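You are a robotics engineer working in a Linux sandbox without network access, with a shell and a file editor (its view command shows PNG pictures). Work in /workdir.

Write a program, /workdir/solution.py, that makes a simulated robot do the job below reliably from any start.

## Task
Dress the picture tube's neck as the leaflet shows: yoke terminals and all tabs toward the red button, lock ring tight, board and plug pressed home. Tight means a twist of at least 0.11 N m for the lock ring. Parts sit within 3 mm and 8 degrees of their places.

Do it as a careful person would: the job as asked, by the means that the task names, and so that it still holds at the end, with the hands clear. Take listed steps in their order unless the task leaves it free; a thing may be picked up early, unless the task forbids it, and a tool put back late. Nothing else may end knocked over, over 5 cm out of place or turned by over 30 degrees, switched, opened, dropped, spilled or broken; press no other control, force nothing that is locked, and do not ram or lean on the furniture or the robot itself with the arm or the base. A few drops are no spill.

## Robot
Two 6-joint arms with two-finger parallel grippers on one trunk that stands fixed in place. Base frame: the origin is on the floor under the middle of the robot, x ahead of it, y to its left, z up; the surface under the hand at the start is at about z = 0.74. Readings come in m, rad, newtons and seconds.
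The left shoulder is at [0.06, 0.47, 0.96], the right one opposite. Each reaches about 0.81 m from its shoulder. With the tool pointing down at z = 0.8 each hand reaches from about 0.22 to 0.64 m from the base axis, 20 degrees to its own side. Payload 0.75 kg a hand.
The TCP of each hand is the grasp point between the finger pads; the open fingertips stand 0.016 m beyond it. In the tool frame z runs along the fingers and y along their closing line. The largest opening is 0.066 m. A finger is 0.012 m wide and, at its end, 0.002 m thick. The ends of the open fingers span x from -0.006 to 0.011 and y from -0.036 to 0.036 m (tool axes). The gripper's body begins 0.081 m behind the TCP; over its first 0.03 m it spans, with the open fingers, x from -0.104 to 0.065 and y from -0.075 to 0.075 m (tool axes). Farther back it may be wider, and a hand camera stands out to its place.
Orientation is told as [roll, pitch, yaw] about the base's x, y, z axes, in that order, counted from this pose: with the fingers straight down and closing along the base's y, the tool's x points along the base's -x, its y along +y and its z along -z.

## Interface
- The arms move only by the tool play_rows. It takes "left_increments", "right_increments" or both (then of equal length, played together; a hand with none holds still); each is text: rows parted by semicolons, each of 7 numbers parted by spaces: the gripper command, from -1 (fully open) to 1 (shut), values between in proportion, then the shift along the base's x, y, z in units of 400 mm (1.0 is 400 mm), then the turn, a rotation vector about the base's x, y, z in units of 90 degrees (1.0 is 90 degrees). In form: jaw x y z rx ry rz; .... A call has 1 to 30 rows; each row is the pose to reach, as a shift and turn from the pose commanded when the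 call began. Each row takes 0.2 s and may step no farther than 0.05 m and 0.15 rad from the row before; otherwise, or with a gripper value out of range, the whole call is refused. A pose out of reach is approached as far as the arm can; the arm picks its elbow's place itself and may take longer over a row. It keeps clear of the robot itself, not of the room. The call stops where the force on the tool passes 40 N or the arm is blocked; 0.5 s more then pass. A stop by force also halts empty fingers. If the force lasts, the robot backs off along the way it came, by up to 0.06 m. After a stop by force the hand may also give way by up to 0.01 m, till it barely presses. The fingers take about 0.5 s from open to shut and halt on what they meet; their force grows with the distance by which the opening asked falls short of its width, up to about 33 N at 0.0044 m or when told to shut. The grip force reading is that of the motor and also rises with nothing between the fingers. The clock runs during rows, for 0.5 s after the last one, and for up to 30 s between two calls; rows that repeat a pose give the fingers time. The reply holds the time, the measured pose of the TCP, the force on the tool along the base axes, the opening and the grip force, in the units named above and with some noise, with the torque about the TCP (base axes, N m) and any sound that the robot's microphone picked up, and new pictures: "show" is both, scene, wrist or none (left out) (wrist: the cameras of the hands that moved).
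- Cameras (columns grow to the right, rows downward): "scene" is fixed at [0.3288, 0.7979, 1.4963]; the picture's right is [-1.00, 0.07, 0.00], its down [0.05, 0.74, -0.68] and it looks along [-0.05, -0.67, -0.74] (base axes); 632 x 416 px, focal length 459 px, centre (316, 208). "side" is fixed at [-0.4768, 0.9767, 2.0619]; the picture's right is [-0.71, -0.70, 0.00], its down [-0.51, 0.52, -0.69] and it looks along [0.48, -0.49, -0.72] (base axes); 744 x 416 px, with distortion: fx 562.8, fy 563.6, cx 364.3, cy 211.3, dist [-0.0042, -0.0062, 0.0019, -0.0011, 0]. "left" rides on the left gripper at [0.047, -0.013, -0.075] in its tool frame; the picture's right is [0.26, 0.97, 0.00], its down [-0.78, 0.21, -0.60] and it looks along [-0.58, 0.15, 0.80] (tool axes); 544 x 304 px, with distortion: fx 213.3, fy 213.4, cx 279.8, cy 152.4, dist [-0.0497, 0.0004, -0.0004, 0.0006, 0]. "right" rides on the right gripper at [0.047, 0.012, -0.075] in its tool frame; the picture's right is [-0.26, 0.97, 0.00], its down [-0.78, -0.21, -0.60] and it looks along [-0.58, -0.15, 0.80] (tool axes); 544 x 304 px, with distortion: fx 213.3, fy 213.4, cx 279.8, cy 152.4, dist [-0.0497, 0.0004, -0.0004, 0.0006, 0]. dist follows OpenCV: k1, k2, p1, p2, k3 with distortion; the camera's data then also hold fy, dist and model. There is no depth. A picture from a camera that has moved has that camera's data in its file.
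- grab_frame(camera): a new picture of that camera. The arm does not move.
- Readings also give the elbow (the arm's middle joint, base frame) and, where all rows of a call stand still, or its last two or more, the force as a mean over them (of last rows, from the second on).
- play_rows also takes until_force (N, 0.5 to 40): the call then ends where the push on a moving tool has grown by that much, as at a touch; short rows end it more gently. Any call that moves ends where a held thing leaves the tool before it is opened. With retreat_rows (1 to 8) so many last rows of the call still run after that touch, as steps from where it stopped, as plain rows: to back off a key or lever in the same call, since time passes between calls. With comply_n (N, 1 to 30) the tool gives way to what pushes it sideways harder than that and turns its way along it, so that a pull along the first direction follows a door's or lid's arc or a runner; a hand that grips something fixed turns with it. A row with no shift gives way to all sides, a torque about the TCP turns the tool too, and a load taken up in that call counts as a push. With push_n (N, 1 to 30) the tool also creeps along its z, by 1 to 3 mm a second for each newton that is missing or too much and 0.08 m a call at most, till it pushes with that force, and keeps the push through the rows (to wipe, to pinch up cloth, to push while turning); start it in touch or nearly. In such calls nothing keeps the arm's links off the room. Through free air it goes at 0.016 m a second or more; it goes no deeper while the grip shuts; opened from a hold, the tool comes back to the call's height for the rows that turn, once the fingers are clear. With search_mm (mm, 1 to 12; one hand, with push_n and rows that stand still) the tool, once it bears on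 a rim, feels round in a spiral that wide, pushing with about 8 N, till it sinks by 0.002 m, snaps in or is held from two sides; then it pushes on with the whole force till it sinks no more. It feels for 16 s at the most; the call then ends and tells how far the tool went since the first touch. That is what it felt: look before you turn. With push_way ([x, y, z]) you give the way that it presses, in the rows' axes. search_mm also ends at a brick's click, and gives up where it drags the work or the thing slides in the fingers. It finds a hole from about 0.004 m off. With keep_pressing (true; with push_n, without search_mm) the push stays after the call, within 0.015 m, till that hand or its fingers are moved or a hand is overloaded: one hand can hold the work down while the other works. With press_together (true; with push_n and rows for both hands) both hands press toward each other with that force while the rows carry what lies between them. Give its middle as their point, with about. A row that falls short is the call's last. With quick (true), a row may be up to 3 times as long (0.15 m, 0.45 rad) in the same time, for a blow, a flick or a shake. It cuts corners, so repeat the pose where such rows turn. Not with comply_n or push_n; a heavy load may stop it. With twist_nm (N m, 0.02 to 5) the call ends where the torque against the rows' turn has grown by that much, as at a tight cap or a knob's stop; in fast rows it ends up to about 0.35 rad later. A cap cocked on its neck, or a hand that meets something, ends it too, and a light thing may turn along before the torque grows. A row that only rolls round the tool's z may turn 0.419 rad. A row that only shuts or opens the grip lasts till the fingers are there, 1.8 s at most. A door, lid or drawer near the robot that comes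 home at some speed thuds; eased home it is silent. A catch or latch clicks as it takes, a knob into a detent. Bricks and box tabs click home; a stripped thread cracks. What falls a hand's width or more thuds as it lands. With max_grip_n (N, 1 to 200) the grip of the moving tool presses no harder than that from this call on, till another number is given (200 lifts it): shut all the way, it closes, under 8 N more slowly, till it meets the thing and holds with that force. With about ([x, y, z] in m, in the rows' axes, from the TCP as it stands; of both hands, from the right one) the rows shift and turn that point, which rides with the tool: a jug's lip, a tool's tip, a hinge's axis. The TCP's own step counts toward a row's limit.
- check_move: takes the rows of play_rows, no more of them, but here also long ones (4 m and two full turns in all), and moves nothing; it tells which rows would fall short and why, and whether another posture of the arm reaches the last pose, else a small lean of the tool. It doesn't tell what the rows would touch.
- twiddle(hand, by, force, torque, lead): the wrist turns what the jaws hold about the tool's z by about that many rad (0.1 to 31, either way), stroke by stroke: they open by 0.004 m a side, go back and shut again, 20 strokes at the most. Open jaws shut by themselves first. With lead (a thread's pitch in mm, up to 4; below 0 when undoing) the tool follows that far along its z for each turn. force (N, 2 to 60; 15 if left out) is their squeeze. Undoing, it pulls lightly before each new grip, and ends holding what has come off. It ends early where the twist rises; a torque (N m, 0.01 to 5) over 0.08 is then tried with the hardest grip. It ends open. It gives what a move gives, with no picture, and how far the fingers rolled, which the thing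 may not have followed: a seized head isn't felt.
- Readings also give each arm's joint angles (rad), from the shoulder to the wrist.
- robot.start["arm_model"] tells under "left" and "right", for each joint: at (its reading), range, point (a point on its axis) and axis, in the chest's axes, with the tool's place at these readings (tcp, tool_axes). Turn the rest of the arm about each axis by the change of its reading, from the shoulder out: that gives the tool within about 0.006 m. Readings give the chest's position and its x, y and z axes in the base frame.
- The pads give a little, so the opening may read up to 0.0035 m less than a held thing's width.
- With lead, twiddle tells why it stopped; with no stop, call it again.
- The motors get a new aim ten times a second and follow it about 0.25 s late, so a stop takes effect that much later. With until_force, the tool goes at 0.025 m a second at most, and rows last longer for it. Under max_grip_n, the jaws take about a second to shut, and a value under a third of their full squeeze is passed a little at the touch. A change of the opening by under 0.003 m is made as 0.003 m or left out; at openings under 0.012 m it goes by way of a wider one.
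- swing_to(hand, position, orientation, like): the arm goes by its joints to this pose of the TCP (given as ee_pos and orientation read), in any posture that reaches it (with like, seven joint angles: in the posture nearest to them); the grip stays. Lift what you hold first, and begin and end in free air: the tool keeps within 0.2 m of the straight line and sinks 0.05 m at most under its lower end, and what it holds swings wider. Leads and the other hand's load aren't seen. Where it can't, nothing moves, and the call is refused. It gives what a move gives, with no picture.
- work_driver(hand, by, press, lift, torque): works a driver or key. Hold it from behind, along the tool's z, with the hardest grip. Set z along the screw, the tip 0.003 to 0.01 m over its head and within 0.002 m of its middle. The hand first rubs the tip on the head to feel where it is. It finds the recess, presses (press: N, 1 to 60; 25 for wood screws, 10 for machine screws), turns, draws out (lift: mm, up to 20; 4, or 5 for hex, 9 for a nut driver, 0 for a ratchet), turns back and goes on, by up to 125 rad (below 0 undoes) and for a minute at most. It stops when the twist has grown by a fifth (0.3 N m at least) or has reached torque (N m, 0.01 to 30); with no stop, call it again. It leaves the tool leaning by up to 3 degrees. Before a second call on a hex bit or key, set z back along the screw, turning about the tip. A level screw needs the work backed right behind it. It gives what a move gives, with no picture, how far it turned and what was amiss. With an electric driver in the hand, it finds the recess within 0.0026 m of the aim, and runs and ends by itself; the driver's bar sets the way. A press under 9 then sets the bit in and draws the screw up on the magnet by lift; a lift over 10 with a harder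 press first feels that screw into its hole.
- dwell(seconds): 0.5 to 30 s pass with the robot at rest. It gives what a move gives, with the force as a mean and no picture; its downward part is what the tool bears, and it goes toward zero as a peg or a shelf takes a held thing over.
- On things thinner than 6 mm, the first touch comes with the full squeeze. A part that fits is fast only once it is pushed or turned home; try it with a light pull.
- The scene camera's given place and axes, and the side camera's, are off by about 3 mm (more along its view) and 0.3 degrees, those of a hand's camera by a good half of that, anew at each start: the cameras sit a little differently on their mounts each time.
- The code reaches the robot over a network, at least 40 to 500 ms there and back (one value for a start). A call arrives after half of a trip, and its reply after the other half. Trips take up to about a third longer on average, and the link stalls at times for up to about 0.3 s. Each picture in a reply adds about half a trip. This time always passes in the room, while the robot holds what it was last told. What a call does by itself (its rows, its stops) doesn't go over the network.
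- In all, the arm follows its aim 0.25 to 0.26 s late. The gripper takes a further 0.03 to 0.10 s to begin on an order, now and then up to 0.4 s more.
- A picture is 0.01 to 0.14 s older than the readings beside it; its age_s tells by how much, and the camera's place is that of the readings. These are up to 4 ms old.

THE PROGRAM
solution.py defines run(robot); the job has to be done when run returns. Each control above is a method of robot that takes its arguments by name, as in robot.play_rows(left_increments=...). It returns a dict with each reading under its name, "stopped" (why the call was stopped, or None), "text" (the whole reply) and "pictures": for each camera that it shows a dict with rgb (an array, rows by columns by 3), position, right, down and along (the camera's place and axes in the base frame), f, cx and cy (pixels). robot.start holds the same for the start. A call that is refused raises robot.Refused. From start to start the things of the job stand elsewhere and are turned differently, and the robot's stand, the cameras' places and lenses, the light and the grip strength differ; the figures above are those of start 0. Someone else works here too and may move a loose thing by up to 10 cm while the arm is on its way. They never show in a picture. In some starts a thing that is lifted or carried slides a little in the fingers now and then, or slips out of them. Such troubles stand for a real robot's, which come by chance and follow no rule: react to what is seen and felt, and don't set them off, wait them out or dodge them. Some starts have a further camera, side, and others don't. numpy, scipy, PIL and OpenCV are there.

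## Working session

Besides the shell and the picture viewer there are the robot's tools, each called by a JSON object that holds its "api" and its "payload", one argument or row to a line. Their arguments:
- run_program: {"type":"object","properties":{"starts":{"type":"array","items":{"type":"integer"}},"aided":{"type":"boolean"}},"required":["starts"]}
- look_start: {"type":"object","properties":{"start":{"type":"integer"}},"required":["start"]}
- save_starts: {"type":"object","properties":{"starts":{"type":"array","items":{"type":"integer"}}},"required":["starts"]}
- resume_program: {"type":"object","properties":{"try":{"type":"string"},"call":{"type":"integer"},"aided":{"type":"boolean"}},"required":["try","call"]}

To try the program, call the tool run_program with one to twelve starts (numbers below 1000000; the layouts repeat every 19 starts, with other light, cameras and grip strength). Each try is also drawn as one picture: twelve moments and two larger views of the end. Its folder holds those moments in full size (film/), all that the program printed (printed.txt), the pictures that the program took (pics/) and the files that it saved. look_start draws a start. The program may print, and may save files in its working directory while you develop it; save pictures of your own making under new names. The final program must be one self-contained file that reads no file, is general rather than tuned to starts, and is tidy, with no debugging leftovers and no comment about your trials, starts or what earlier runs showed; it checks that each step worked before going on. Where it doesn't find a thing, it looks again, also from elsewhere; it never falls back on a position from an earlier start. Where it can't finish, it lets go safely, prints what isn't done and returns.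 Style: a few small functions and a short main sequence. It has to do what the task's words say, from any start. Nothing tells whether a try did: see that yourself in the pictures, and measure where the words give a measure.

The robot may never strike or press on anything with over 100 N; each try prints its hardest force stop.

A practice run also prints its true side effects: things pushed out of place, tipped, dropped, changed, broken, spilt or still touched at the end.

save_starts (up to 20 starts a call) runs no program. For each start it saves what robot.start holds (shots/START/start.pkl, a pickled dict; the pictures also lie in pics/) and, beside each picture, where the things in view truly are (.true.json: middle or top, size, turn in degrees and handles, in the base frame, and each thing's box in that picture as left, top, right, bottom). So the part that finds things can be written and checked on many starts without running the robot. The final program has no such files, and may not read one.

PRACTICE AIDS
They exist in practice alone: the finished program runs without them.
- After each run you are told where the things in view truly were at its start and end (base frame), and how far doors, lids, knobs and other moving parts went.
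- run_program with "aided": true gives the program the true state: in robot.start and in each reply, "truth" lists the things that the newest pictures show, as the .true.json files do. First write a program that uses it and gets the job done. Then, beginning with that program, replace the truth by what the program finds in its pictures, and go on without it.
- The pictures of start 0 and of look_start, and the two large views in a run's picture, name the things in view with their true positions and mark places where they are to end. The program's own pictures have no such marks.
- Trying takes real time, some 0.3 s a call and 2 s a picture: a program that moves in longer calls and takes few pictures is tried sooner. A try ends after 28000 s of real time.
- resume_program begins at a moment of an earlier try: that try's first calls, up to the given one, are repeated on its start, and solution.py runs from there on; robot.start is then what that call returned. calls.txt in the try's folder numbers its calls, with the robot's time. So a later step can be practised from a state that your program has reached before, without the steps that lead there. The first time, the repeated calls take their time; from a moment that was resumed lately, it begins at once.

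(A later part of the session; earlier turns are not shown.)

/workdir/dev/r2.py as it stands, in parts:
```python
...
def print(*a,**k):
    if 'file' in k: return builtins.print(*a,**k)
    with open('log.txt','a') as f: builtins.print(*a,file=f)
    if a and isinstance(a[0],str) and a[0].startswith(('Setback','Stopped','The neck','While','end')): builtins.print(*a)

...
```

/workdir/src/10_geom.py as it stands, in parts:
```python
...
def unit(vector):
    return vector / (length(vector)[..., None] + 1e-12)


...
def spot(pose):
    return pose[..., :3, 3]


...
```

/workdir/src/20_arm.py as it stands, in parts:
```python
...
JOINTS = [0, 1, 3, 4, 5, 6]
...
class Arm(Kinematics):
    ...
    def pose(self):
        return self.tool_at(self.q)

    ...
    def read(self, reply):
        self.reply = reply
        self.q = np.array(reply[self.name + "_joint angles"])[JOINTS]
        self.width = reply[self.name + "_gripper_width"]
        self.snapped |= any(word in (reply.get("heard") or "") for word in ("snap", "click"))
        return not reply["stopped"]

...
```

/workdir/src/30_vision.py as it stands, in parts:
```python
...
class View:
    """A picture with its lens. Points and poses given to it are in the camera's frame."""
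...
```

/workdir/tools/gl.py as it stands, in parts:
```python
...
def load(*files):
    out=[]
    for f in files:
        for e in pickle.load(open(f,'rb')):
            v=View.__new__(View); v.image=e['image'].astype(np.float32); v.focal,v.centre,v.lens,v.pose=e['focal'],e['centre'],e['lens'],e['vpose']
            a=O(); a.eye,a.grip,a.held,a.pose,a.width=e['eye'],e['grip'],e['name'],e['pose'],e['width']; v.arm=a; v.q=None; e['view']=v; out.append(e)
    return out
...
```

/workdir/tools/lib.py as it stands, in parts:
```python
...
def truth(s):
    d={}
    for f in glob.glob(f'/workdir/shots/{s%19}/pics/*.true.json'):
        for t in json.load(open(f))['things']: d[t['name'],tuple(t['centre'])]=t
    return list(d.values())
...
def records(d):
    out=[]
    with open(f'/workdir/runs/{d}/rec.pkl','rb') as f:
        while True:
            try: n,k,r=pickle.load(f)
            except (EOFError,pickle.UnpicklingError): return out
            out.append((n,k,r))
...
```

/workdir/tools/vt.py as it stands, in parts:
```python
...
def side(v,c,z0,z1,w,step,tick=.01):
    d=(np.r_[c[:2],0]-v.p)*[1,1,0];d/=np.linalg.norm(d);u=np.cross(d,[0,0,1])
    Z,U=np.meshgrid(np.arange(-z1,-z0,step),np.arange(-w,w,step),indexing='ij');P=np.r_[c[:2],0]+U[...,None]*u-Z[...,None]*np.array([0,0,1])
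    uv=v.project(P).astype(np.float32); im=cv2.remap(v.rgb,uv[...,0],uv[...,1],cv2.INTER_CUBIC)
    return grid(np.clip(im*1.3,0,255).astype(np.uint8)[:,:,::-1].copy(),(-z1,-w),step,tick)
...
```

```bash
cd /workdir && cat runs/048_start104/log.txt | cut -c1-220 | head -70; cat tools/tr.py tools/pic.py
```

```text
   found yoke 0.72 [367.6  168.79 748.  ] -7.722515635438672e-17
   found holder 0.82 [ 459.86 -272.75  748.  ] -2.383859545517327e-14
   found lock ring 0.65 [260.41 -50.   748.  ] -2.120619434420419e-15
   found cushion 0.63 [287.71 161.54 756.  ] 4.865422514370353e-16
   found spacer 0.63 [370.7  318.81 756.  ] 1.5579413347674574e-15
   found board 0.6 [ 458.24 -211.79  748.  ] -19.999999999997776
   found plug 0.56 [ 333.07 -376.57  754.  ] 80.0054234912392
   found spacer 0.55 [ 290.11 -159.57  756.  ] -2.120619434420419e-15
   turned yoke 0.66 179.99999999994276
   turned yoke 0.7 179.9999999999427
   turned plug 0.72 179.99999999994276
   examined plug [ 334.21 -360.5   752.78] slant 120 [np.float64(0.82), np.float64(0.86), np.float64(0.86)]
survey cpu 60 [] [377.05   2.38 748.13]
== checkpoint 62 cushion cpu 60
   direct inf ferry 1.5515162095662467 5 70.257311217
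cushion left cost 1.55 lean 0 False [0.91 0.49 1.95 0.03 0.72 0.96] cpu 70 109.5
   mark [ 0.04  0.02 -0.38  1.09 -0.25  0.  ] True 0.75
   mark [-0.05 -0.06  0.11 -0.01  0.04  0.  ] True 0.76
   width 0.0473 0.055 1.4 [ 0.4  -0.41 -0.09  0.02 -0.08  0.17]
   cushion [0.67] [ 0.    1.17 -0.   -0.   -0.    0.  ]
   turned yoke 0.64 160.0000000000503
   examined cushion [455.32 322.44 748.96] slant 1 [np.float64(0.83), np.float64(0.92), np.float64(0.8)]
   turned yoke 0.68 160.0000000000503
cushion left cost 0.51 lean 40 True [ 0.19  0.98  1.15  0.35  1.67 -2.67] cpu 83 258.1
   mark [-0.12  0.14  0.68  0.49 -0.06  0.  ] True 0.69
   mark [ 0.06 -0.02  0.08  0.04  0.03  0.  ] True 0.64
   width 0.0475 0.055 2.1 [ 0.32 -1.01 -1.26 -0.12  0.11 -0.13]
   cushion [0.63] [-0. -0. -0.  0.  0.  0.]
   cushion [0.03] [-10.61  -1.33  -0.     0.    -0.     0.  ]
Setback: the cushion has slipped out of the fingers.
   shoulder 64 1.0
   shoulder 57 1.0
   shoulder 60 1.0
   shoulder 64 1.0
   shoulder 49 1.0
Setback: the cushion is not seen to sit right.
   examined cushion [409.14  13.83 837.12] slant 90 []
Stopped: the cushion is nowhere to be seen. Not done: cushion, yoke, red ring, red ring, spacer, blue ring, blue ring, spacer, yellow ring, yellow ring, lock ring, board, plug.
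end cpu 208 clock 951 calls 440 wall 677
"""tr.py run first last key...: truth of things at each picture"""
from lib import *
d,a,b=sys.argv[1],int(sys.argv[2]),int(sys.argv[3]); K=sys.argv[4:]
first=int(open(f'/workdir/runs/{d}/first.txt').read()) if os.path.exists(f'/workdir/runs/{d}/first.txt') else 0
for i,(n,k,r) in enumerate(records(d),first):
    if a<=i<=b:
        if isinstance(r,str): print(i,n,'REFUSED',r); continue
        T=r.get('truth') or []; T=T['things'] if isinstance(T,dict) else T
        arm='left' if 'left' in str(k.get('hand',''))+str(k.get('camera',''))+' '.join(k) else 'right'
        rows=k.get(arm+'_increments','').count(';')+1
        print(i,n[:5],arm[0],rows if n=='play_rows' else '',r.get(arm+'_ee_pos'),r.get(arm+'_force'),r.get(arm+'_gripper_width'),[(t['name'][:4],t['centre'],t['yaw'],t['tilt']) for t in T if any(x in t['name'] for x in K)],r.get('stopped') or '',r.get('heard') or '')
"""pic.py run cols scale [l,t,r,b] call...: the pictures of these calls (or a-b), turned by 180 degrees"""
from lib import *
a=sys.argv[1:]; d=a[0]; cols=int(a[1]); s=float(a[2]); a=a[3:]; crop=None
if ',' in a[0]: crop=list(map(int,a[0].split(','))); a=a[1:]
want=[i for x in a for i in (range(int(x.split('-')[0]),int(x.split('-')[1])+1) if '-' in x else [int(x)])]
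first=int(open(f'/workdir/runs/{d}/first.txt').read()) if os.path.exists(f'/workdir/runs/{d}/first.txt') else 0
ims=[]
for i,(n,k,r) in enumerate(records(d),first):
    if i in want and not isinstance(r,str):
        for c,p in decoded(r)['pictures'].items():
            im=p['rgb'] if c in('scene','side') else p['rgb'][::-1,::-1]
            im=cv2.resize(im,(544,304))
            if crop: im=im[crop[1]:crop[3],crop[0]:crop[2]]
            im=(255*(im/255)**.75).astype(np.uint8)
            ims.append(label(cv2.resize(im,None,fx=s,fy=s,interpolation=cv2.INTER_CUBIC),f'{i} {c}'))
sheet(ims,cols)
```

```bash
cd /workdir/tools && python3 tr.py 048_start103 108 130 cushion | cut -c1-220; python3 tr.py 048_start104 104 126 cushion | cut -c1-220; python3 pic.py 048_start103 3 1 108-128
```

```text
108 play_ l 3 [0.3157, 0.1729, 0.9125] [4.1, -5.4, -1.4] 0.0659 [('rubb', [0.454, 0.221, 0.751], -30.0, 0)]  
109 swing l  [0.356, 0.2191, 0.8762] [-5.7, 3.6, 0.5] 0.0659 [('rubb', [0.454, 0.221, 0.751], -30.0, 0)]  
110 swing l  [0.4805, 0.2455, 0.9305] [-7.4, 1.2, 1.4] 0.0659 [('rubb', [0.454, 0.221, 0.751], -30.0, 0)]  
111 swing l  [0.4544, 0.2519, 0.7976] [-0.6, -0.3, 2.9] 0.0659 [('rubb', [0.454, 0.221, 0.751], -30.0, 0)]  
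112 grab_ l  None None None [('rubb', [0.454, 0.221, 0.751], -30.0, 0)]  
113 play_ l 6 [0.4495, 0.2362, 0.7766] [-2.9, 1.6, -1.4] 0.0659 [('rubb', [0.454, 0.221, 0.751], -30.0, 0)]  
114 play_ l 4 [0.4533, 0.2348, 0.7797] [2.9, -0.2, -2.0] 0.0659 [('rubb', [0.454, 0.221, 0.751], -30.0, 0)]  
115 play_ l 4 [0.4529, 0.2349, 0.7795] [1.3, -1.3, -1.4] 0.0659 [('rubb', [0.454, 0.221, 0.751], -30.0, 0)]  
116 play_ l 4 [0.4522, 0.2358, 0.7787] [-0.8, -0.4, 0.6] 0.0659 [('rubb', [0.454, 0.221, 0.751], -30.0, 0)]  
117 grab_ l  None None None [('rubb', [0.454, 0.221, 0.751], -30.0, 0)]  
118 play_ l 6 [0.4524, 0.2257, 0.7643] [-0.1, -0.1, -0.6] 0.0659 [('rubb', [0.454, 0.221, 0.751], -30.0, 0)]  
119 play_ l 4 [0.4521, 0.2233, 0.7639] [-1.5, 1.0, 0.6] 0.0659 [('rubb', [0.454, 0.221, 0.751], -30.0, 0)]  
120 play_ l 4 [0.4516, 0.2225, 0.7638] [-1.1, 0.3, -0.1] 0.0659 [('rubb', [0.454, 0.221, 0.751], -30.0, 0)]  
121 play_ l 3 [0.4521, 0.2223, 0.7639] [2.0, -0.7, 0.1] 0.0477 [('rubb', [0.456, 0.216, 0.751], -34.0, 0)]  
122 play_ l 11 [0.4536, 0.2411, 0.8] [0.2, 0.3, 0.3] 0.0477 [('rubb', [0.457, 0.234, 0.783], -34.0, 1)]  
123 grab_ l  None None None [('rubb', [0.457, 0.234, 0.783], -34.0, 1)]  
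124 swing l  [0.5297, 0.2215, 0.9046] [-0.7, 0.8, -4.0] 0.0474 [('rubb', [0.538, 0.214, 0.889], -35.0, 17)]  
125 swing l  [0.3642, 0.0044, 1.0584] [-3.0, 10.8, -3.2] 0.047 [('rubb', [0.425, 0.052, 0.788], 30.0, 47)]  thud
126 swing l  [0.3675, -0.004, 0.9765] [-1.8, 4.5, 0.6] 0.047 [('rubb', [0.425, 0.052, 0.788], 30.0, 47)]  
127 play_ l 4 [0.3683, -0.003, 0.9694] [-0.6, 2.2, -1.9] 0.047 [('rubb', [0.425, 0.052, 0.788], 30.0, 47)]  
128 play_ l 4 [0.3696, -0.0046, 0.972] [0.3, -0.5, -0.2] 0.047 [('rubb', [0.425, 0.052, 0.788], 30.0, 47)]  
129 grab_ l  None None None [('rubb', [0.425, 0.052, 0.788], 30.0, 47)]  
130 play_ l 3 [0.3694, -0.0048, 0.9723] [0.0, -0.6, -0.7] 0.0 [('rubb', [0.425, 0.052, 0.788], 30.0, 47)]  
104 grab_ l  None None None [('rubb', [0.455, 0.32, 0.751], -30.0, 0)]  
105 play_ l 3 [0.2996, 0.1626, 0.9057] [3.5, -7.6, -1.5] 0.066 [('rubb', [0.455, 0.32, 0.751], -30.0, 0)]  
106 swing l  [0.5065, 0.3309, 0.8727] [-13.0, 2.3, -0.9] 0.066 [('rubb', [0.455, 0.32, 0.751], -30.0, 0)]  
107 swing l  [0.4878, 0.3328, 0.8035] [-12.3, 1.6, 1.7] 0.066 [('rubb', [0.455, 0.32, 0.751], -30.0, 0)]  
108 grab_ l  None None None [('rubb', [0.455, 0.32, 0.751], -30.0, 0)]  
109 play_ l 6 [0.4724, 0.3267, 0.7869] [-5.7, 0.7, -0.3] 0.066 [('rubb', [0.455, 0.32, 0.751], -30.0, 0)]  
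110 play_ l 4 [0.4741, 0.3262, 0.7874] [-2.5, -0.1, 0.9] 0.066 [('rubb', [0.455, 0.32, 0.751], -30.0, 0)]  
111 play_ l 4 [0.4714, 0.3259, 0.7841] [-0.3, 0.1, -1.2] 0.066 [('rubb', [0.455, 0.32, 0.751], -30.0, 0)]  
112 play_ l 4 [0.4736, 0.3259, 0.7853] [6.7, -1.0, -2.2] 0.066 [('rubb', [0.455, 0.32, 0.751], -30.0, 0)]  
113 grab_ l  None None None [('rubb', [0.455, 0.32, 0.751], -30.0, 0)]  
114 play_ l 6 [0.4636, 0.3213, 0.7715] [-0.2, 0.5, 1.4] 0.066 [('rubb', [0.455, 0.32, 0.751], -30.0, 0)]  
115 play_ l 4 [0.4626, 0.322, 0.771] [7.5, -1.3, 0.4] 0.0659 [('rubb', [0.455, 0.32, 0.751], -30.0, 0)]  
116 play_ l 4 [0.4617, 0.322, 0.771] [6.0, -0.1, 0.7] 0.066 [('rubb', [0.455, 0.32, 0.751], -30.0, 0)]  
117 play_ l 4 [0.4616, 0.322, 0.771] [5.7, 0.4, 1.6] 0.066 [('rubb', [0.455, 0.32, 0.751], -30.0, 0)]  
118 play_ l 4 [0.4616, 0.322, 0.771] [1.0, 0.0, 0.7] 0.0659 [('rubb', [0.455, 0.32, 0.751], -30.0, 0)]  
119 play_ l 3 [0.4614, 0.3223, 0.771] [9.2, -0.2, 2.4] 0.0475 [('rubb', [0.455, 0.321, 0.751], -31.0, 0)]  
120 play_ l 11 [0.4765, 0.3262, 0.8055] [3.6, -1.9, -1.4] 0.0473 [('rubb', [0.47, 0.324, 0.785], -31.0, 1)]  
121 grab_ l  None None None [('rubb', [0.47, 0.324, 0.785], -31.0, 1)]  
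122 swing l  [0.4546, 0.3308, 0.898] [11.6, -2.2, -1.2] 0.0473 [('rubb', [0.45, 0.329, 0.878], -31.0, 5)]  
123 swing l  [0.3713, 0.0125, 1.0159] [-3.7, 9.8, -3.0] 0.0469 [('rubb', [0.424, 0.068, 0.785], 69.0, 37)]  
124 swing l  [0.3739, 0.0095, 0.968] [1.3, -1.0, 2.6] 0.0469 [('rubb', [0.424, 0.068, 0.785], 69.0, 37)]  
125 play_ l 4 [0.3741, 0.0101, 0.9619] [1.3, -2.5, -0.6] 0.0469 [('rubb', [0.424, 0.068, 0.785], 69.0, 37)]  
126 play_ l 4 [0.3749, 0.0089, 0.9651] [-0.7, -0.5, 0.1] 0.0469 [('rubb', [0.424, 0.068, 0.785], 69.0, 37)]  
```

View /workdir/v/a.png

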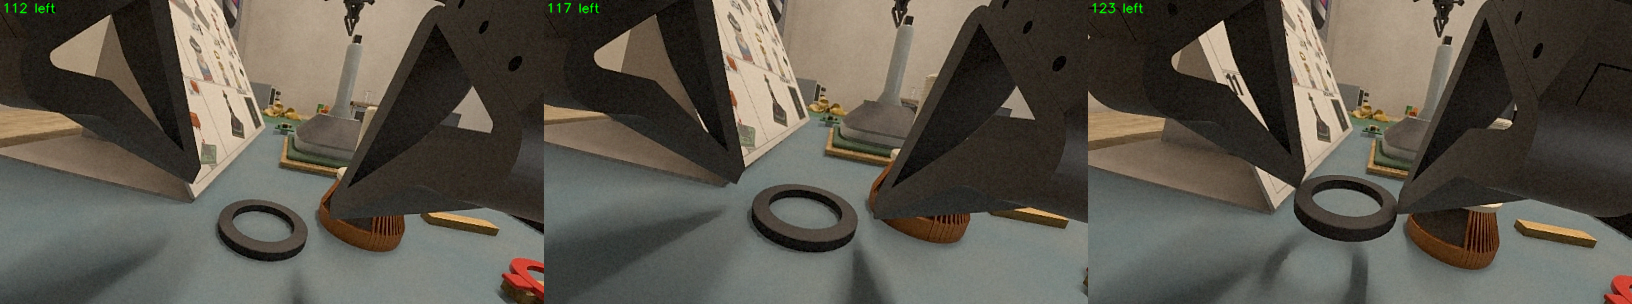

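```bash
cd /workdir/tools && cat lib.py | head -60; cat > j.py <<'E'
"""j.py run first last: joints and clock of each call"""
from lib import *
d,a,b=sys.argv[1],int(sys.argv[2]),int(sys.argv[3])
first=int(open(f'/workdir/runs/{d}/first.txt').read()) if os.path.exists(f'/workdir/runs/{d}/first.txt') else 0
for i,(n,k,r) in enumerate(records(d),first):
    if a<=i<=b:
        if isinstance(r,str): print(i,n,'REFUSED',r,np.round(k.get('like',0),2)); continue
        if n=='grab_frame': print(i,'grab',k); continue
        arm='left' if 'left' in str(k.get('hand',''))+' '.join(k) else 'right'
        print(i,n[:5],arm[0],r['clock'],r[arm+'_ee_pos'],np.array(r[arm+'_joint angles'])[JOINTS],np.round(k['like'],2)[JOINTS] if 'like' in k else k[arm+'_increments'].count(';')+1,r[arm+'_force'],r[arm+'_gripper_width'],(r.get('stopped') or '')[:60],r.get('heard') or '')
E
python3 j.py 048_start103 121 127; python3 j.py 048_start104 119 125; python3 j.py 048_start103 290 303;  python3 j.py 048_start103 438 445
```

```text
import sys,pickle,json,glob,time,os
os.environ['OMP_NUM_THREADS']=os.environ['OPENBLAS_NUM_THREADS']='1'
for _f in sorted(glob.glob('/workdir/src/*.py')): exec(compile(open(_f).read(),_f,'exec'))
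from PIL import Image
cv2.setNumThreads(1)
np.set_printoptions(precision=2,suppress=True,linewidth=220)
def truth(s):
    d={}
    for f in glob.glob(f'/workdir/shots/{s%19}/pics/*.true.json'):
        for t in json.load(open(f))['things']: d[t['name'],tuple(t['centre'])]=t
    return list(d.values())
RINGS={(-.09,.16):'cushion',(-.09,.24):'red ring',(-.09,.315):'blue ring',(-.005,.315):'spacer',(-.09,-.16):'spacer',(-.09,-.235):'blue ring',(-.09,-.31):'yellow ring',(-.005,-.235):'yellow ring',(-.005,-.31):'red ring'}
def true_poses(s):
    T=truth(s); g=lambda n:[t for t in T if t['name']==n][0]
    tb=np.array(g('picture tube')['centre']); out=[('tube',upright([*tb[:2],MAT],np.pi))]
    for k,n in RINGS.items(): out.append((n,upright([*(tb[:2]+k),.756],0 if k in((-.09,.24),(-.09,-.31)) else np.pi)))
    for n,m in(('lock ring','lock ring'),('board','neck board'),('yoke','deflection yoke')):
        t=g(m); P=upright([*t['centre'][:2],MAT],(t['yaw']-90)*DEG)
        out.append((n,P@frame([-.0025,0,0]) if n=='yoke' else P))
    return out
def overlay(view,items,size=300,zoom=None):
    """items: (shape, pose in camera, others); crop round the first"""
    c=view.project(apply(items[0][1],items[0][0].points)); lo,hi=c.min(0),c.max(0); mid=(lo+hi)/2; half=zoom or max((hi-lo).max()*.62,14); k=size/2/half
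    M=np.array([[-k,0,size/2+k*mid[0]],[0,-k,size/2+k*mid[1]]])
    im=(255*np.clip(view.image[...,:3]/235,0,1)**.75)*(0.55+.45*view.image[...,3:])+(1-view.image[...,3:])*[0,0,40]
    im=cv2.warpAffine(im.astype(np.uint8),M,(size,size),flags=cv2.INTER_CUBIC)
    for shape,pose,others in items:
        pts,_,_,px,n,a,b=expected_edges(view,shape,pose,others)
        if len(pts)==0: continue
        sh,ok=find_edges(view,px,n,a,b,2)
        for p,q,o in zip(px,px+n*sh[:,None],ok):
            cv2.circle(im,tuple((M@[*p,1]*4).astype(int)),4,(0,255,255) if o else (255,0,255),-1,cv2.LINE_AA,2)
            if o: cv2.line(im,tuple((M@[*p,1]*4).astype(int)),tuple((M@[*q,1]*4).astype(int)),(255,255,0),1,cv2.LINE_AA,2)
    return im
def label(im,text):
    for i,t in enumerate(text.split('\n')): cv2.putText(im,t,(2,12+13*i),0,.42,(0,255,0),1,cv2.LINE_AA)
    return im
def sheet(ims,cols=5,name='/workdir/v/a.png'):
    ims=list(ims)+[ims[0]*0]*(-len(ims)%cols)
    Image.fromarray(np.vstack([np.hstack(ims[i:i+cols]) for i in range(0,len(ims),cols)])).save(name)
def records(d):
    out=[]
    with open(f'/workdir/runs/{d}/rec.pkl','rb') as f:
        while True:
            try: n,k,r=pickle.load(f)
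            except (EOFError,pickle.UnpicklingError): return out
            out.append((n,k,r))
def decoded(r): return {**r,'pictures':{c:{**p,'rgb':cv2.imdecode(p['rgb'],1)} for c,p in r['pictures'].items()}}
class Replay:
    class Refused(Exception): pass
    class End(Exception): pass
    def __init__(s,d): s.R=records(d); s.start=decoded(s.R[0][2]); s.n=0
    def __getattr__(s,name):
        def call(**k):
            s.n+=1
            if s.n>=len(s.R) or s.R[s.n][0]!=name: raise s.End(f'call {s.n} {name}')
            if isinstance(s.R[s.n][2],str): raise s.Refused(s.R[s.n][2])
            return decoded(s.R[s.n][2])
        return call
def compare(bench,s):
121 play_ l 266.1 [0.4521, 0.2223, 0.7639] [ 0.29  0.69  1.78  1.02  0.82 -2.18] 3 [2.0, -0.7, 0.1] 0.0477  
122 play_ l 269.1 [0.4536, 0.2411, 0.8] [ 0.25  0.59  1.81  0.94  0.88 -2.12] 11 [0.2, 0.3, 0.3] 0.0477  
123 grab {'camera': 'left'}
124 swing l 273.7 [0.5297, 0.2215, 0.9046] [ 0.25  0.49  1.61  0.94  0.89 -2.11] [ 0.25  0.45  1.59  0.95  0.89 -2.12] [-0.7, 0.8, -4.0] 0.0474  
125 swing l 277.9 [0.3642, 0.0044, 1.0584] [ 1.23  0.56  0.93 -0.72  1.47  1.52] [ 1.23  0.55  0.91 -0.73  1.47  1.54] [-3.0, 10.8, -3.2] 0.047  thud
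126 swing l 279.0 [0.3675, -0.004, 0.9765] [ 1.23  0.71  0.93 -0.72  1.47  1.53] [ 1.23  0.7   0.92 -0.72  1.47  1.53] [-1.8, 4.5, 0.6] 0.047  
127 play_ l 280.6 [0.3683, -0.003, 0.9694] [ 1.23  0.71  0.95 -0.72  1.45  1.54] 4 [-0.6, 2.2, -1.9] 0.047  
119 play_ l 288.4 [0.4614, 0.3223, 0.771] [ 0.19  0.98  1.15  0.35  1.66 -2.67] 3 [9.2, -0.2, 2.4] 0.0475  
120 play_ l 291.6 [0.4765, 0.3262, 0.8055] [ 0.18  0.97  1.04  0.35  1.79 -2.63] 11 [3.6, -1.9, -1.4] 0.0473  
121 grab {'camera': 'left'}
122 swing l 296.2 [0.4546, 0.3308, 0.898] [ 0.18  0.67  1.25  0.35  1.78 -2.63] [ 0.18  0.64  1.24  0.35  1.79 -2.64] [11.6, -2.2, -1.2] 0.0473  
123 swing l 300.4 [0.3713, 0.0125, 1.0159] [ 1.15  0.4   1.3  -0.57  1.07  1.13] [ 1.15  0.39  1.28 -0.58  1.07  1.14] [-3.7, 9.8, -3.0] 0.0469  
124 swing l 301.7 [0.3739, 0.0095, 0.968] [ 1.15  0.45  1.38 -0.62  0.97  1.22] [ 1.14  0.45  1.37 -0.63  0.97  1.23] [1.3, -1.0, 2.6] 0.0469  
125 play_ l 303.4 [0.3741, 0.0101, 0.9619] [ 1.15  0.46  1.39 -0.63  0.96  1.23] 4 [1.3, -2.5, -0.6] 0.0469  
290 swing r 590.9 [0.4047, -0.533, 0.8752] [-0.45  0.3   1.93  0.53  1.22  0.8 ] [-0.46  0.29  1.93  0.54  1.22  0.8 ] [1.3, 0.1, 2.1] 0.0659  
291 grab {'camera': 'right'}
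292 swing r 592.9 [0.413, -0.5376, 0.9282] [-0.45  0.14  1.93  0.53  1.22  0.8 ] [-0.45  0.12  1.93  0.53  1.22  0.8 ] [4.8, -2.0, -1.7] 0.0659  
293 swing r 594.5 [0.2962, -0.4935, 1.1087] [-0.1  -0.39  1.8  -0.    1.74  0.01] [-0.09 -0.4   1.78 -0.    1.73 -0.  ] [-0.8, -0.6, -3.8] 0.0659  
294 swing l 596.8 [0.187, 0.5231, 0.8828] [-1.01 -0.22  2.62  0.43  1.25  0.53] [-1.02 -0.23  2.62  0.44  1.25  0.54] [-0.1, 0.5, 3.3] 0.0  
295 grab {'camera': 'left'}
296 swing l 600.1 [0.4177, 0.6154, 1.0248] [-0.61  0.18  1.53  0.45  1.61  0.82] [-0.29  0.46  0.72  0.51  1.79  1.02] [-4.2, 0.3, 4.5] 0.0 stopped (left hand): the force on the tool passed its limit  
297 swing l 602.3 [0.3982, 0.6288, 0.9756] [-0.47  0.12  1.71  0.06  1.38  0.26] [ 1.15  0.07  2.13 -0.86  0.81 -1.47] [-6.5, -1.9, -0.8] 0.0 stopped (left hand): the force on the tool passed its limit  
298 swing l 604.3 [0.3836, 0.6689, 0.9677] [-0.49  0.1   1.77 -0.12  1.27  0.04] [ 1.15  0.07  2.13 -0.86  0.81 -1.47] [-5.1, -1.2, -1.3] 0.0 stopped (left hand): the arm was blocked (hand on something  
299 swing l 606.3 [0.3791, 0.6989, 0.9699] [-0.51  0.09  1.78 -0.24  1.2  -0.09] [ 1.15  0.08  2.13 -0.86  0.81 -1.47] [-6.0, -0.8, -2.0] 0.0 stopped (left hand): the force on the tool passed its limit  
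300 swing l 608.2 [0.3685, 0.7124, 0.961] [-0.49  0.07  1.87 -0.41  1.09 -0.38] [ 1.15  0.08  2.13 -0.86  0.81 -1.47] [-13.8, 29.8, 1.6] 0.0 stopped (left hand): the force on the tool passed its limit  
301 swing l 610.7 [0.3635, 0.7101, 0.9556] [-0.46  0.06  1.93 -0.49  1.06 -0.5 ] [ 1.15  0.08  2.13 -0.86  0.81 -1.47] [-6.0, 6.9, -2.7] 0.0 stopped (left hand): the arm was blocked; the commanded pose 
302 swing l 613.7 [0.3152, 0.1724, 0.9119] [ 1.15  0.09  2.13 -0.86  0.82 -1.46] [ 1.15  0.09  2.13 -0.86  0.81 -1.47] [0.5, -1.3, 2.0] 0.0  
303 grab {'camera': 'left'}
438 swing r 851.0 [0.2961, -0.4933, 1.1084] [-0.1  -0.39  1.8   0.    1.73  0.  ] [-0.09 -0.4   1.78 -0.    1.73 -0.  ] [-1.7, -0.1, -4.2] 0.0659  
439 swing l 853.1 [0.1999, 0.5107, 0.9009] [-0.86 -0.38  2.62  0.43  1.25  0.53] [-0.87 -0.38  2.62  0.44  1.25  0.54] [1.9, 3.0, 0.1] 0.0  
440 swing l 854.3 [0.1871, 0.5215, 0.8826] [-1.01 -0.23  2.62  0.43  1.25  0.53] [-1.02 -0.23  2.62  0.44  1.25  0.53] [-0.4, -2.5, 1.0] 0.0  
441 grab {'camera': 'left'}
442 swing l 857.6 [0.4084, 0.6207, 0.9478] [-0.64  0.35  1.59  0.45  1.59  0.79] [-0.29  0.81  0.72  0.51  1.79  1.02] [2.0, 3.6, 1.8] 0.0 stopped (left hand): the force on the tool passed its limit  
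443 swing l 859.5 [0.3996, 0.6176, 0.9343] [-0.58  0.32  1.64  0.33  1.52  0.61] [ 1.15  0.07  2.13 -0.86  0.81 -1.47] [-5.8, -4.4, -1.6] 0.0 stopped (left hand): the force on the tool passed its limit  
444 swing l 861.3 [0.3716, 0.6011, 1.113] [-0.58 -0.18  1.64  0.32  1.53  0.61] [-0.58 -0.2   1.63  0.32  1.52  0.61] [2.4, 1.7, 0.3] 0.0  
445 swing l 862.8 [0.2959, 0.4941, 1.1096] [-0.1  -0.39  1.8  -0.    1.74 -0.  ] [-0.09 -0.4   1.8  -0.01  1.74 -0.  ] [4.2, 0.8, 3.2] 0.0  
```

View /workdir/runs/048_start103/film.png

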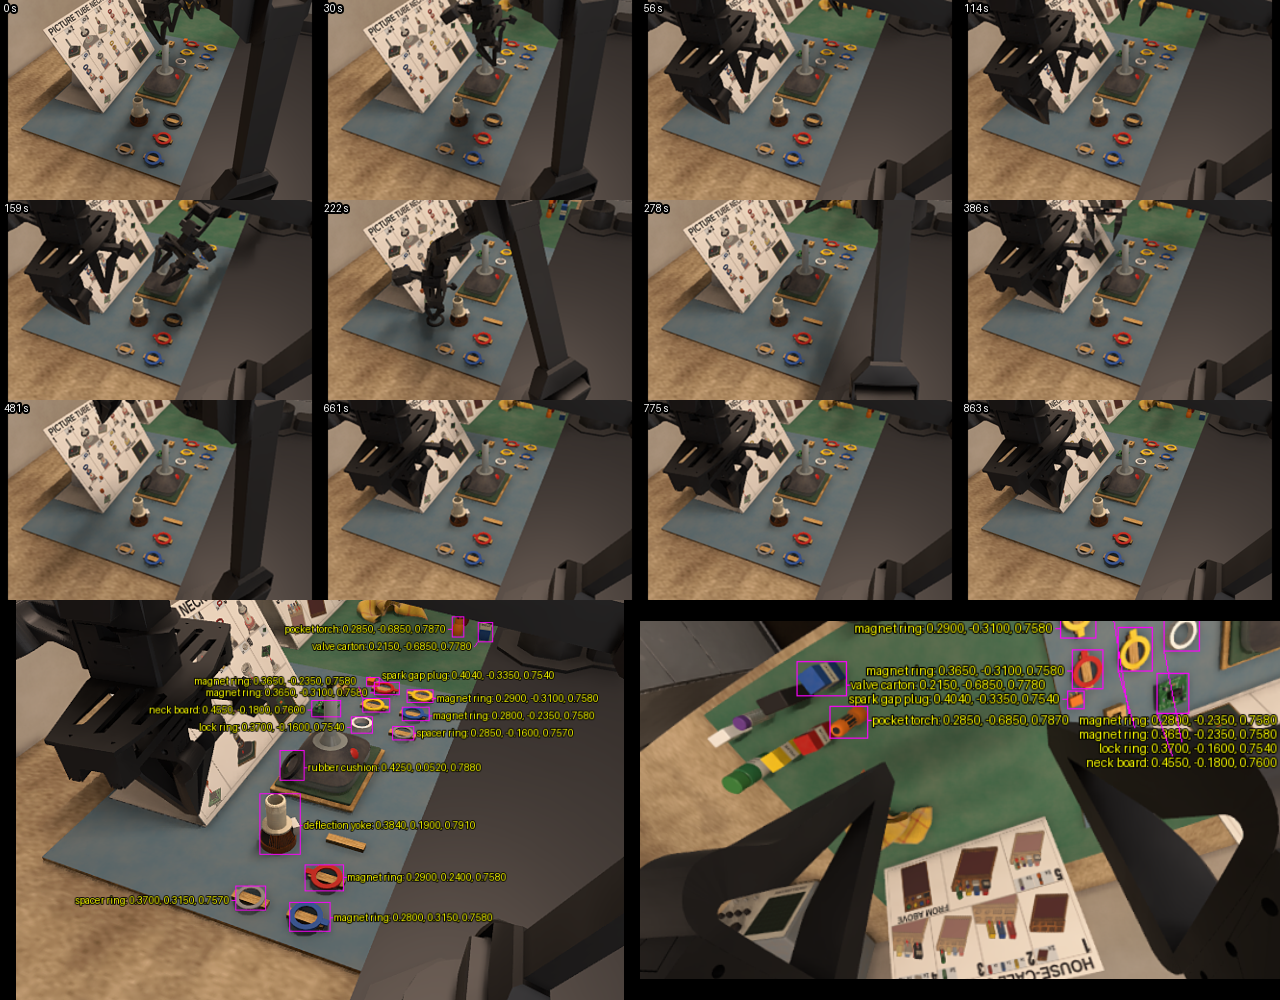

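```bash
cd /workdir/tools && python3 pic.py 048_start103 2 1.3 295 441 291; ls ../shots/8/pics ../shots/0/pics; python3 - <<'E'
from PIL import Image
import glob
fs=sorted(glob.glob('/workdir/shots/*/pics/*side.png'))[:6]; print(fs)
W=Image.new('RGB',(744*2,416*3))
for i,f in enumerate(fs): W.paste(Image.open(f),(744*(i%2),416*(i//2)))
W.save('/workdir/v/b.png')
E
```

```text
../shots/0/pics:
000_left.json
000_left.png
000_left.true.json
000_right.json
000_right.png
000_right.true.json
000_scene.json
000_scene.png
000_scene.true.json
000_side.json
000_side.png
000_side.true.json

../shots/8/pics:
000_left.json
000_left.png
000_left.true.json
000_right.json
000_right.png
000_right.true.json
000_scene.json
000_scene.png
000_scene.true.json
000_side.json
000_side.png
000_side.true.json
['/workdir/shots/0/pics/000_side.png', '/workdir/shots/1/pics/000_side.png', '/workdir/shots/10/pics/000_side.png', '/workdir/shots/11/pics/000_side.png', '/workdir/shots/12/pics/000_side.png', '/workdir/shots/13/pics/000_side.png']
```

View /workdir/v/b.png

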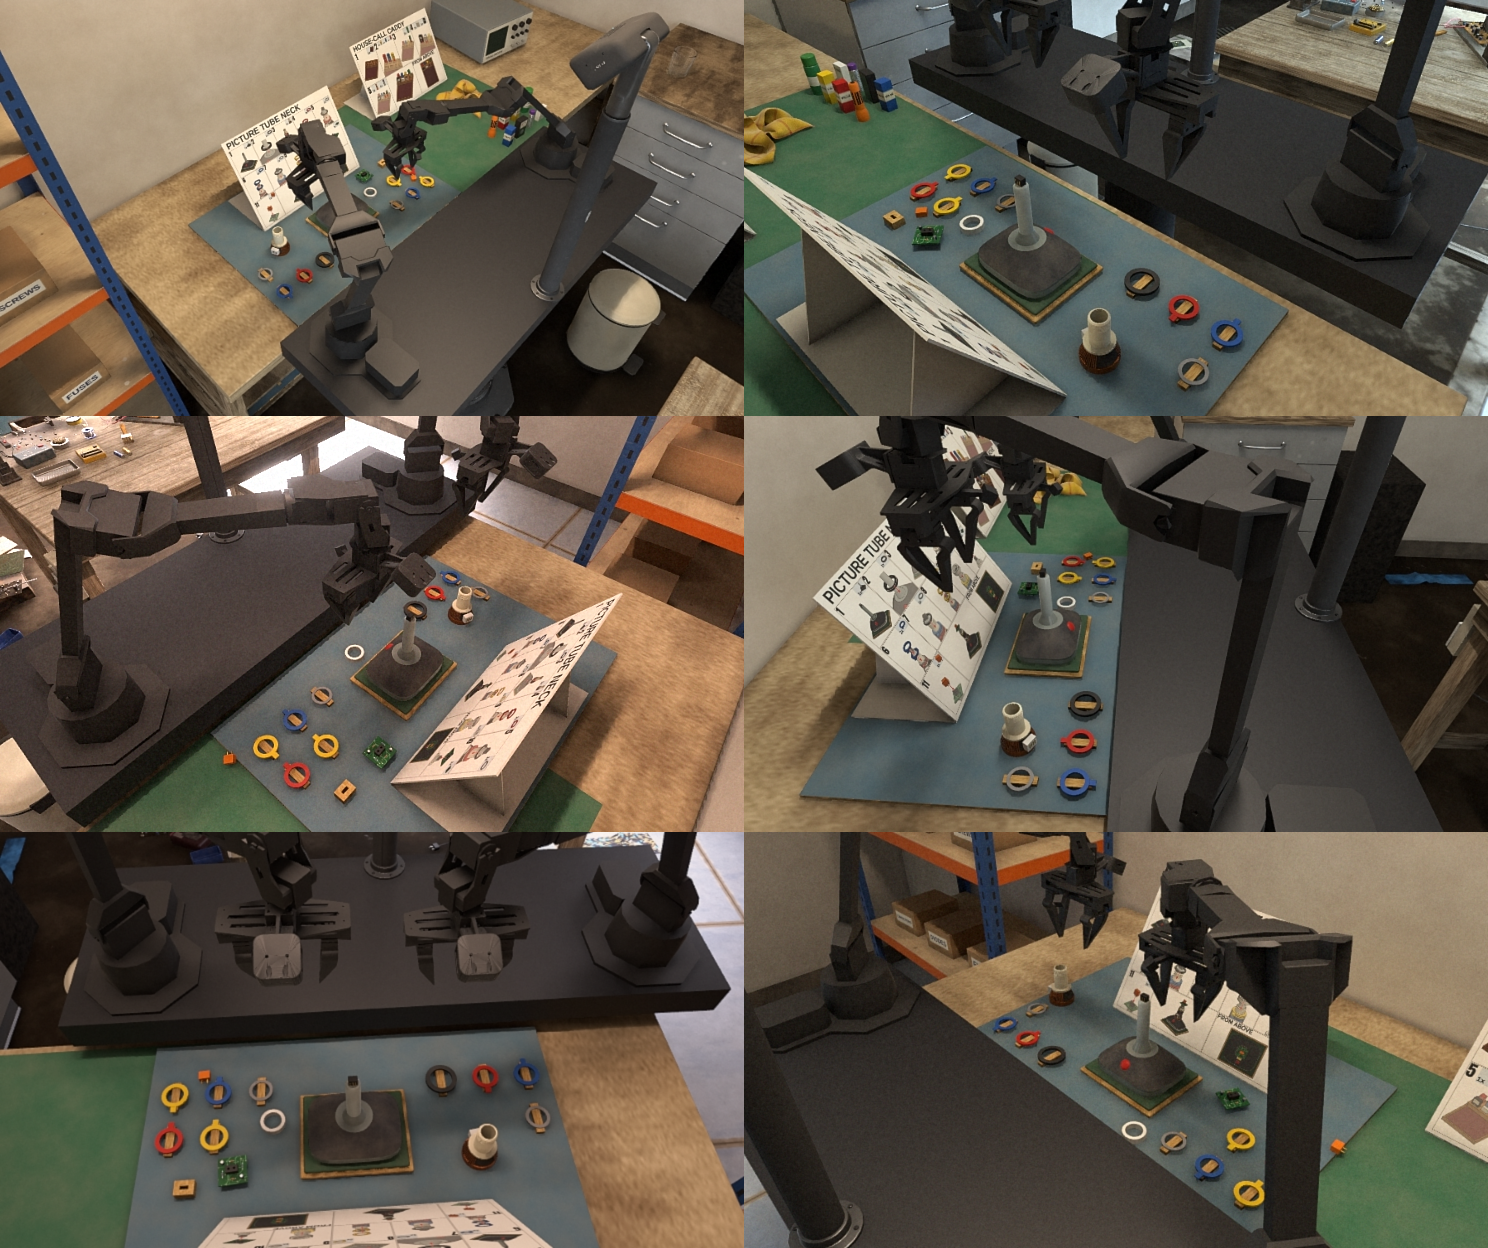

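```bash
cd /workdir/tools && cat > k1.py <<'E'
from lib import *
def cam(s,c='side'):
    st=pickle.load(open(f'/workdir/shots/{s}/start.pkl','rb')); v=View(st['pictures'][c]); tb=[t for t in truth(s) if t['name']=='picture tube'][0]['centre']; return v,np.array([*tb[:2],0])
def ray(s,u,w):
    v,tb=cam(s); d=v.pose[:3,:3]@np.array([*((np.array([u,w])-v.centre)/v.focal),1]); return spot(v.pose)-tb,d
def plane(s,a,b):
    o,d=ray(s,*a); _,e=ray(s,*b); n=unit(np.cross(d,e)); return n,n@o
P=[plane(10,(585,149),(640,0)),plane(13,(241,0),(259,123)),plane(0,(0,55),(185,410))]
for z in (.8,1.2):
    A=np.array([p[0][:2] for p in P]); b=np.array([p[1]-p[0][2]*z for p in P]); x=np.linalg.lstsq(A,b,rcond=None); print(z,x[0]*1e3,x[1])
def onz(s,u,w,z):
    o,d=ray(s,u,w); return (o+d*(z-o[2])/d[2])*1e3
print('2nd leaflet foot',onz(0,372,120,.745),onz(0,447,88,.745),'own leaflet',onz(0,270,232,.748),onz(0,355,175,.748))
print('items',onz(1,884-744,108,.745),onz(1,862-744,122,.745),onz(1,845-744,110,.745),onz(1,815-744,85,.745),'cloth',onz(1,808-744,130,.745))
for s in (0,1,12): print([(t['name'],t['centre'],t.get('size')) for t in truth(s) if not any(k in t['name'] for k in ('ring','plug','yoke','cushion','neck'))])
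E
python3 k1.py
```

```text
0.8 [135.92 653.76] [0.]
1.2 [115.7 649.9] [0.]
2nd leaflet foot [ 289.82 -432.36  745.  ] [ 218.6  -799.71  745.  ] own leaflet [120.34 202.43 748.  ] [ 115.66 -166.83  748.  ]
items [-155.47 -693.5   745.  ] [ -83.56 -670.62  745.  ] [ -87.41 -756.4   745.  ] [-105.74 -945.52  745.  ] cloth [  17.62 -730.64  745.  ]
[('picture tube', [0.425, 0.15, 0.841], [0.184, 0.152, 0.186]), ('tube job board', [0.49, 0.15, 0.752], [0.72, 0.53, 0.024]), ('tube leaflet', [0.651, 0.15, 0.881], [0.42, 0.193, 0.265])]
[('picture tube', [0.425, 0.1, 0.841], [0.184, 0.152, 0.186]), ('tube job board', [0.49, 0.1, 0.752], [0.72, 0.53, 0.024]), ('tube leaflet', [0.651, 0.1, 0.881], [0.42, 0.193, 0.265])]
[('picture tube', [0.375, -0.1, 0.841], [0.184, 0.152, 0.186]), ('tube job board', [0.44, -0.1, 0.752], [0.72, 0.53, 0.024]), ('tube leaflet', [0.601, -0.1, 0.881], [0.42, 0.193, 0.265])]
```

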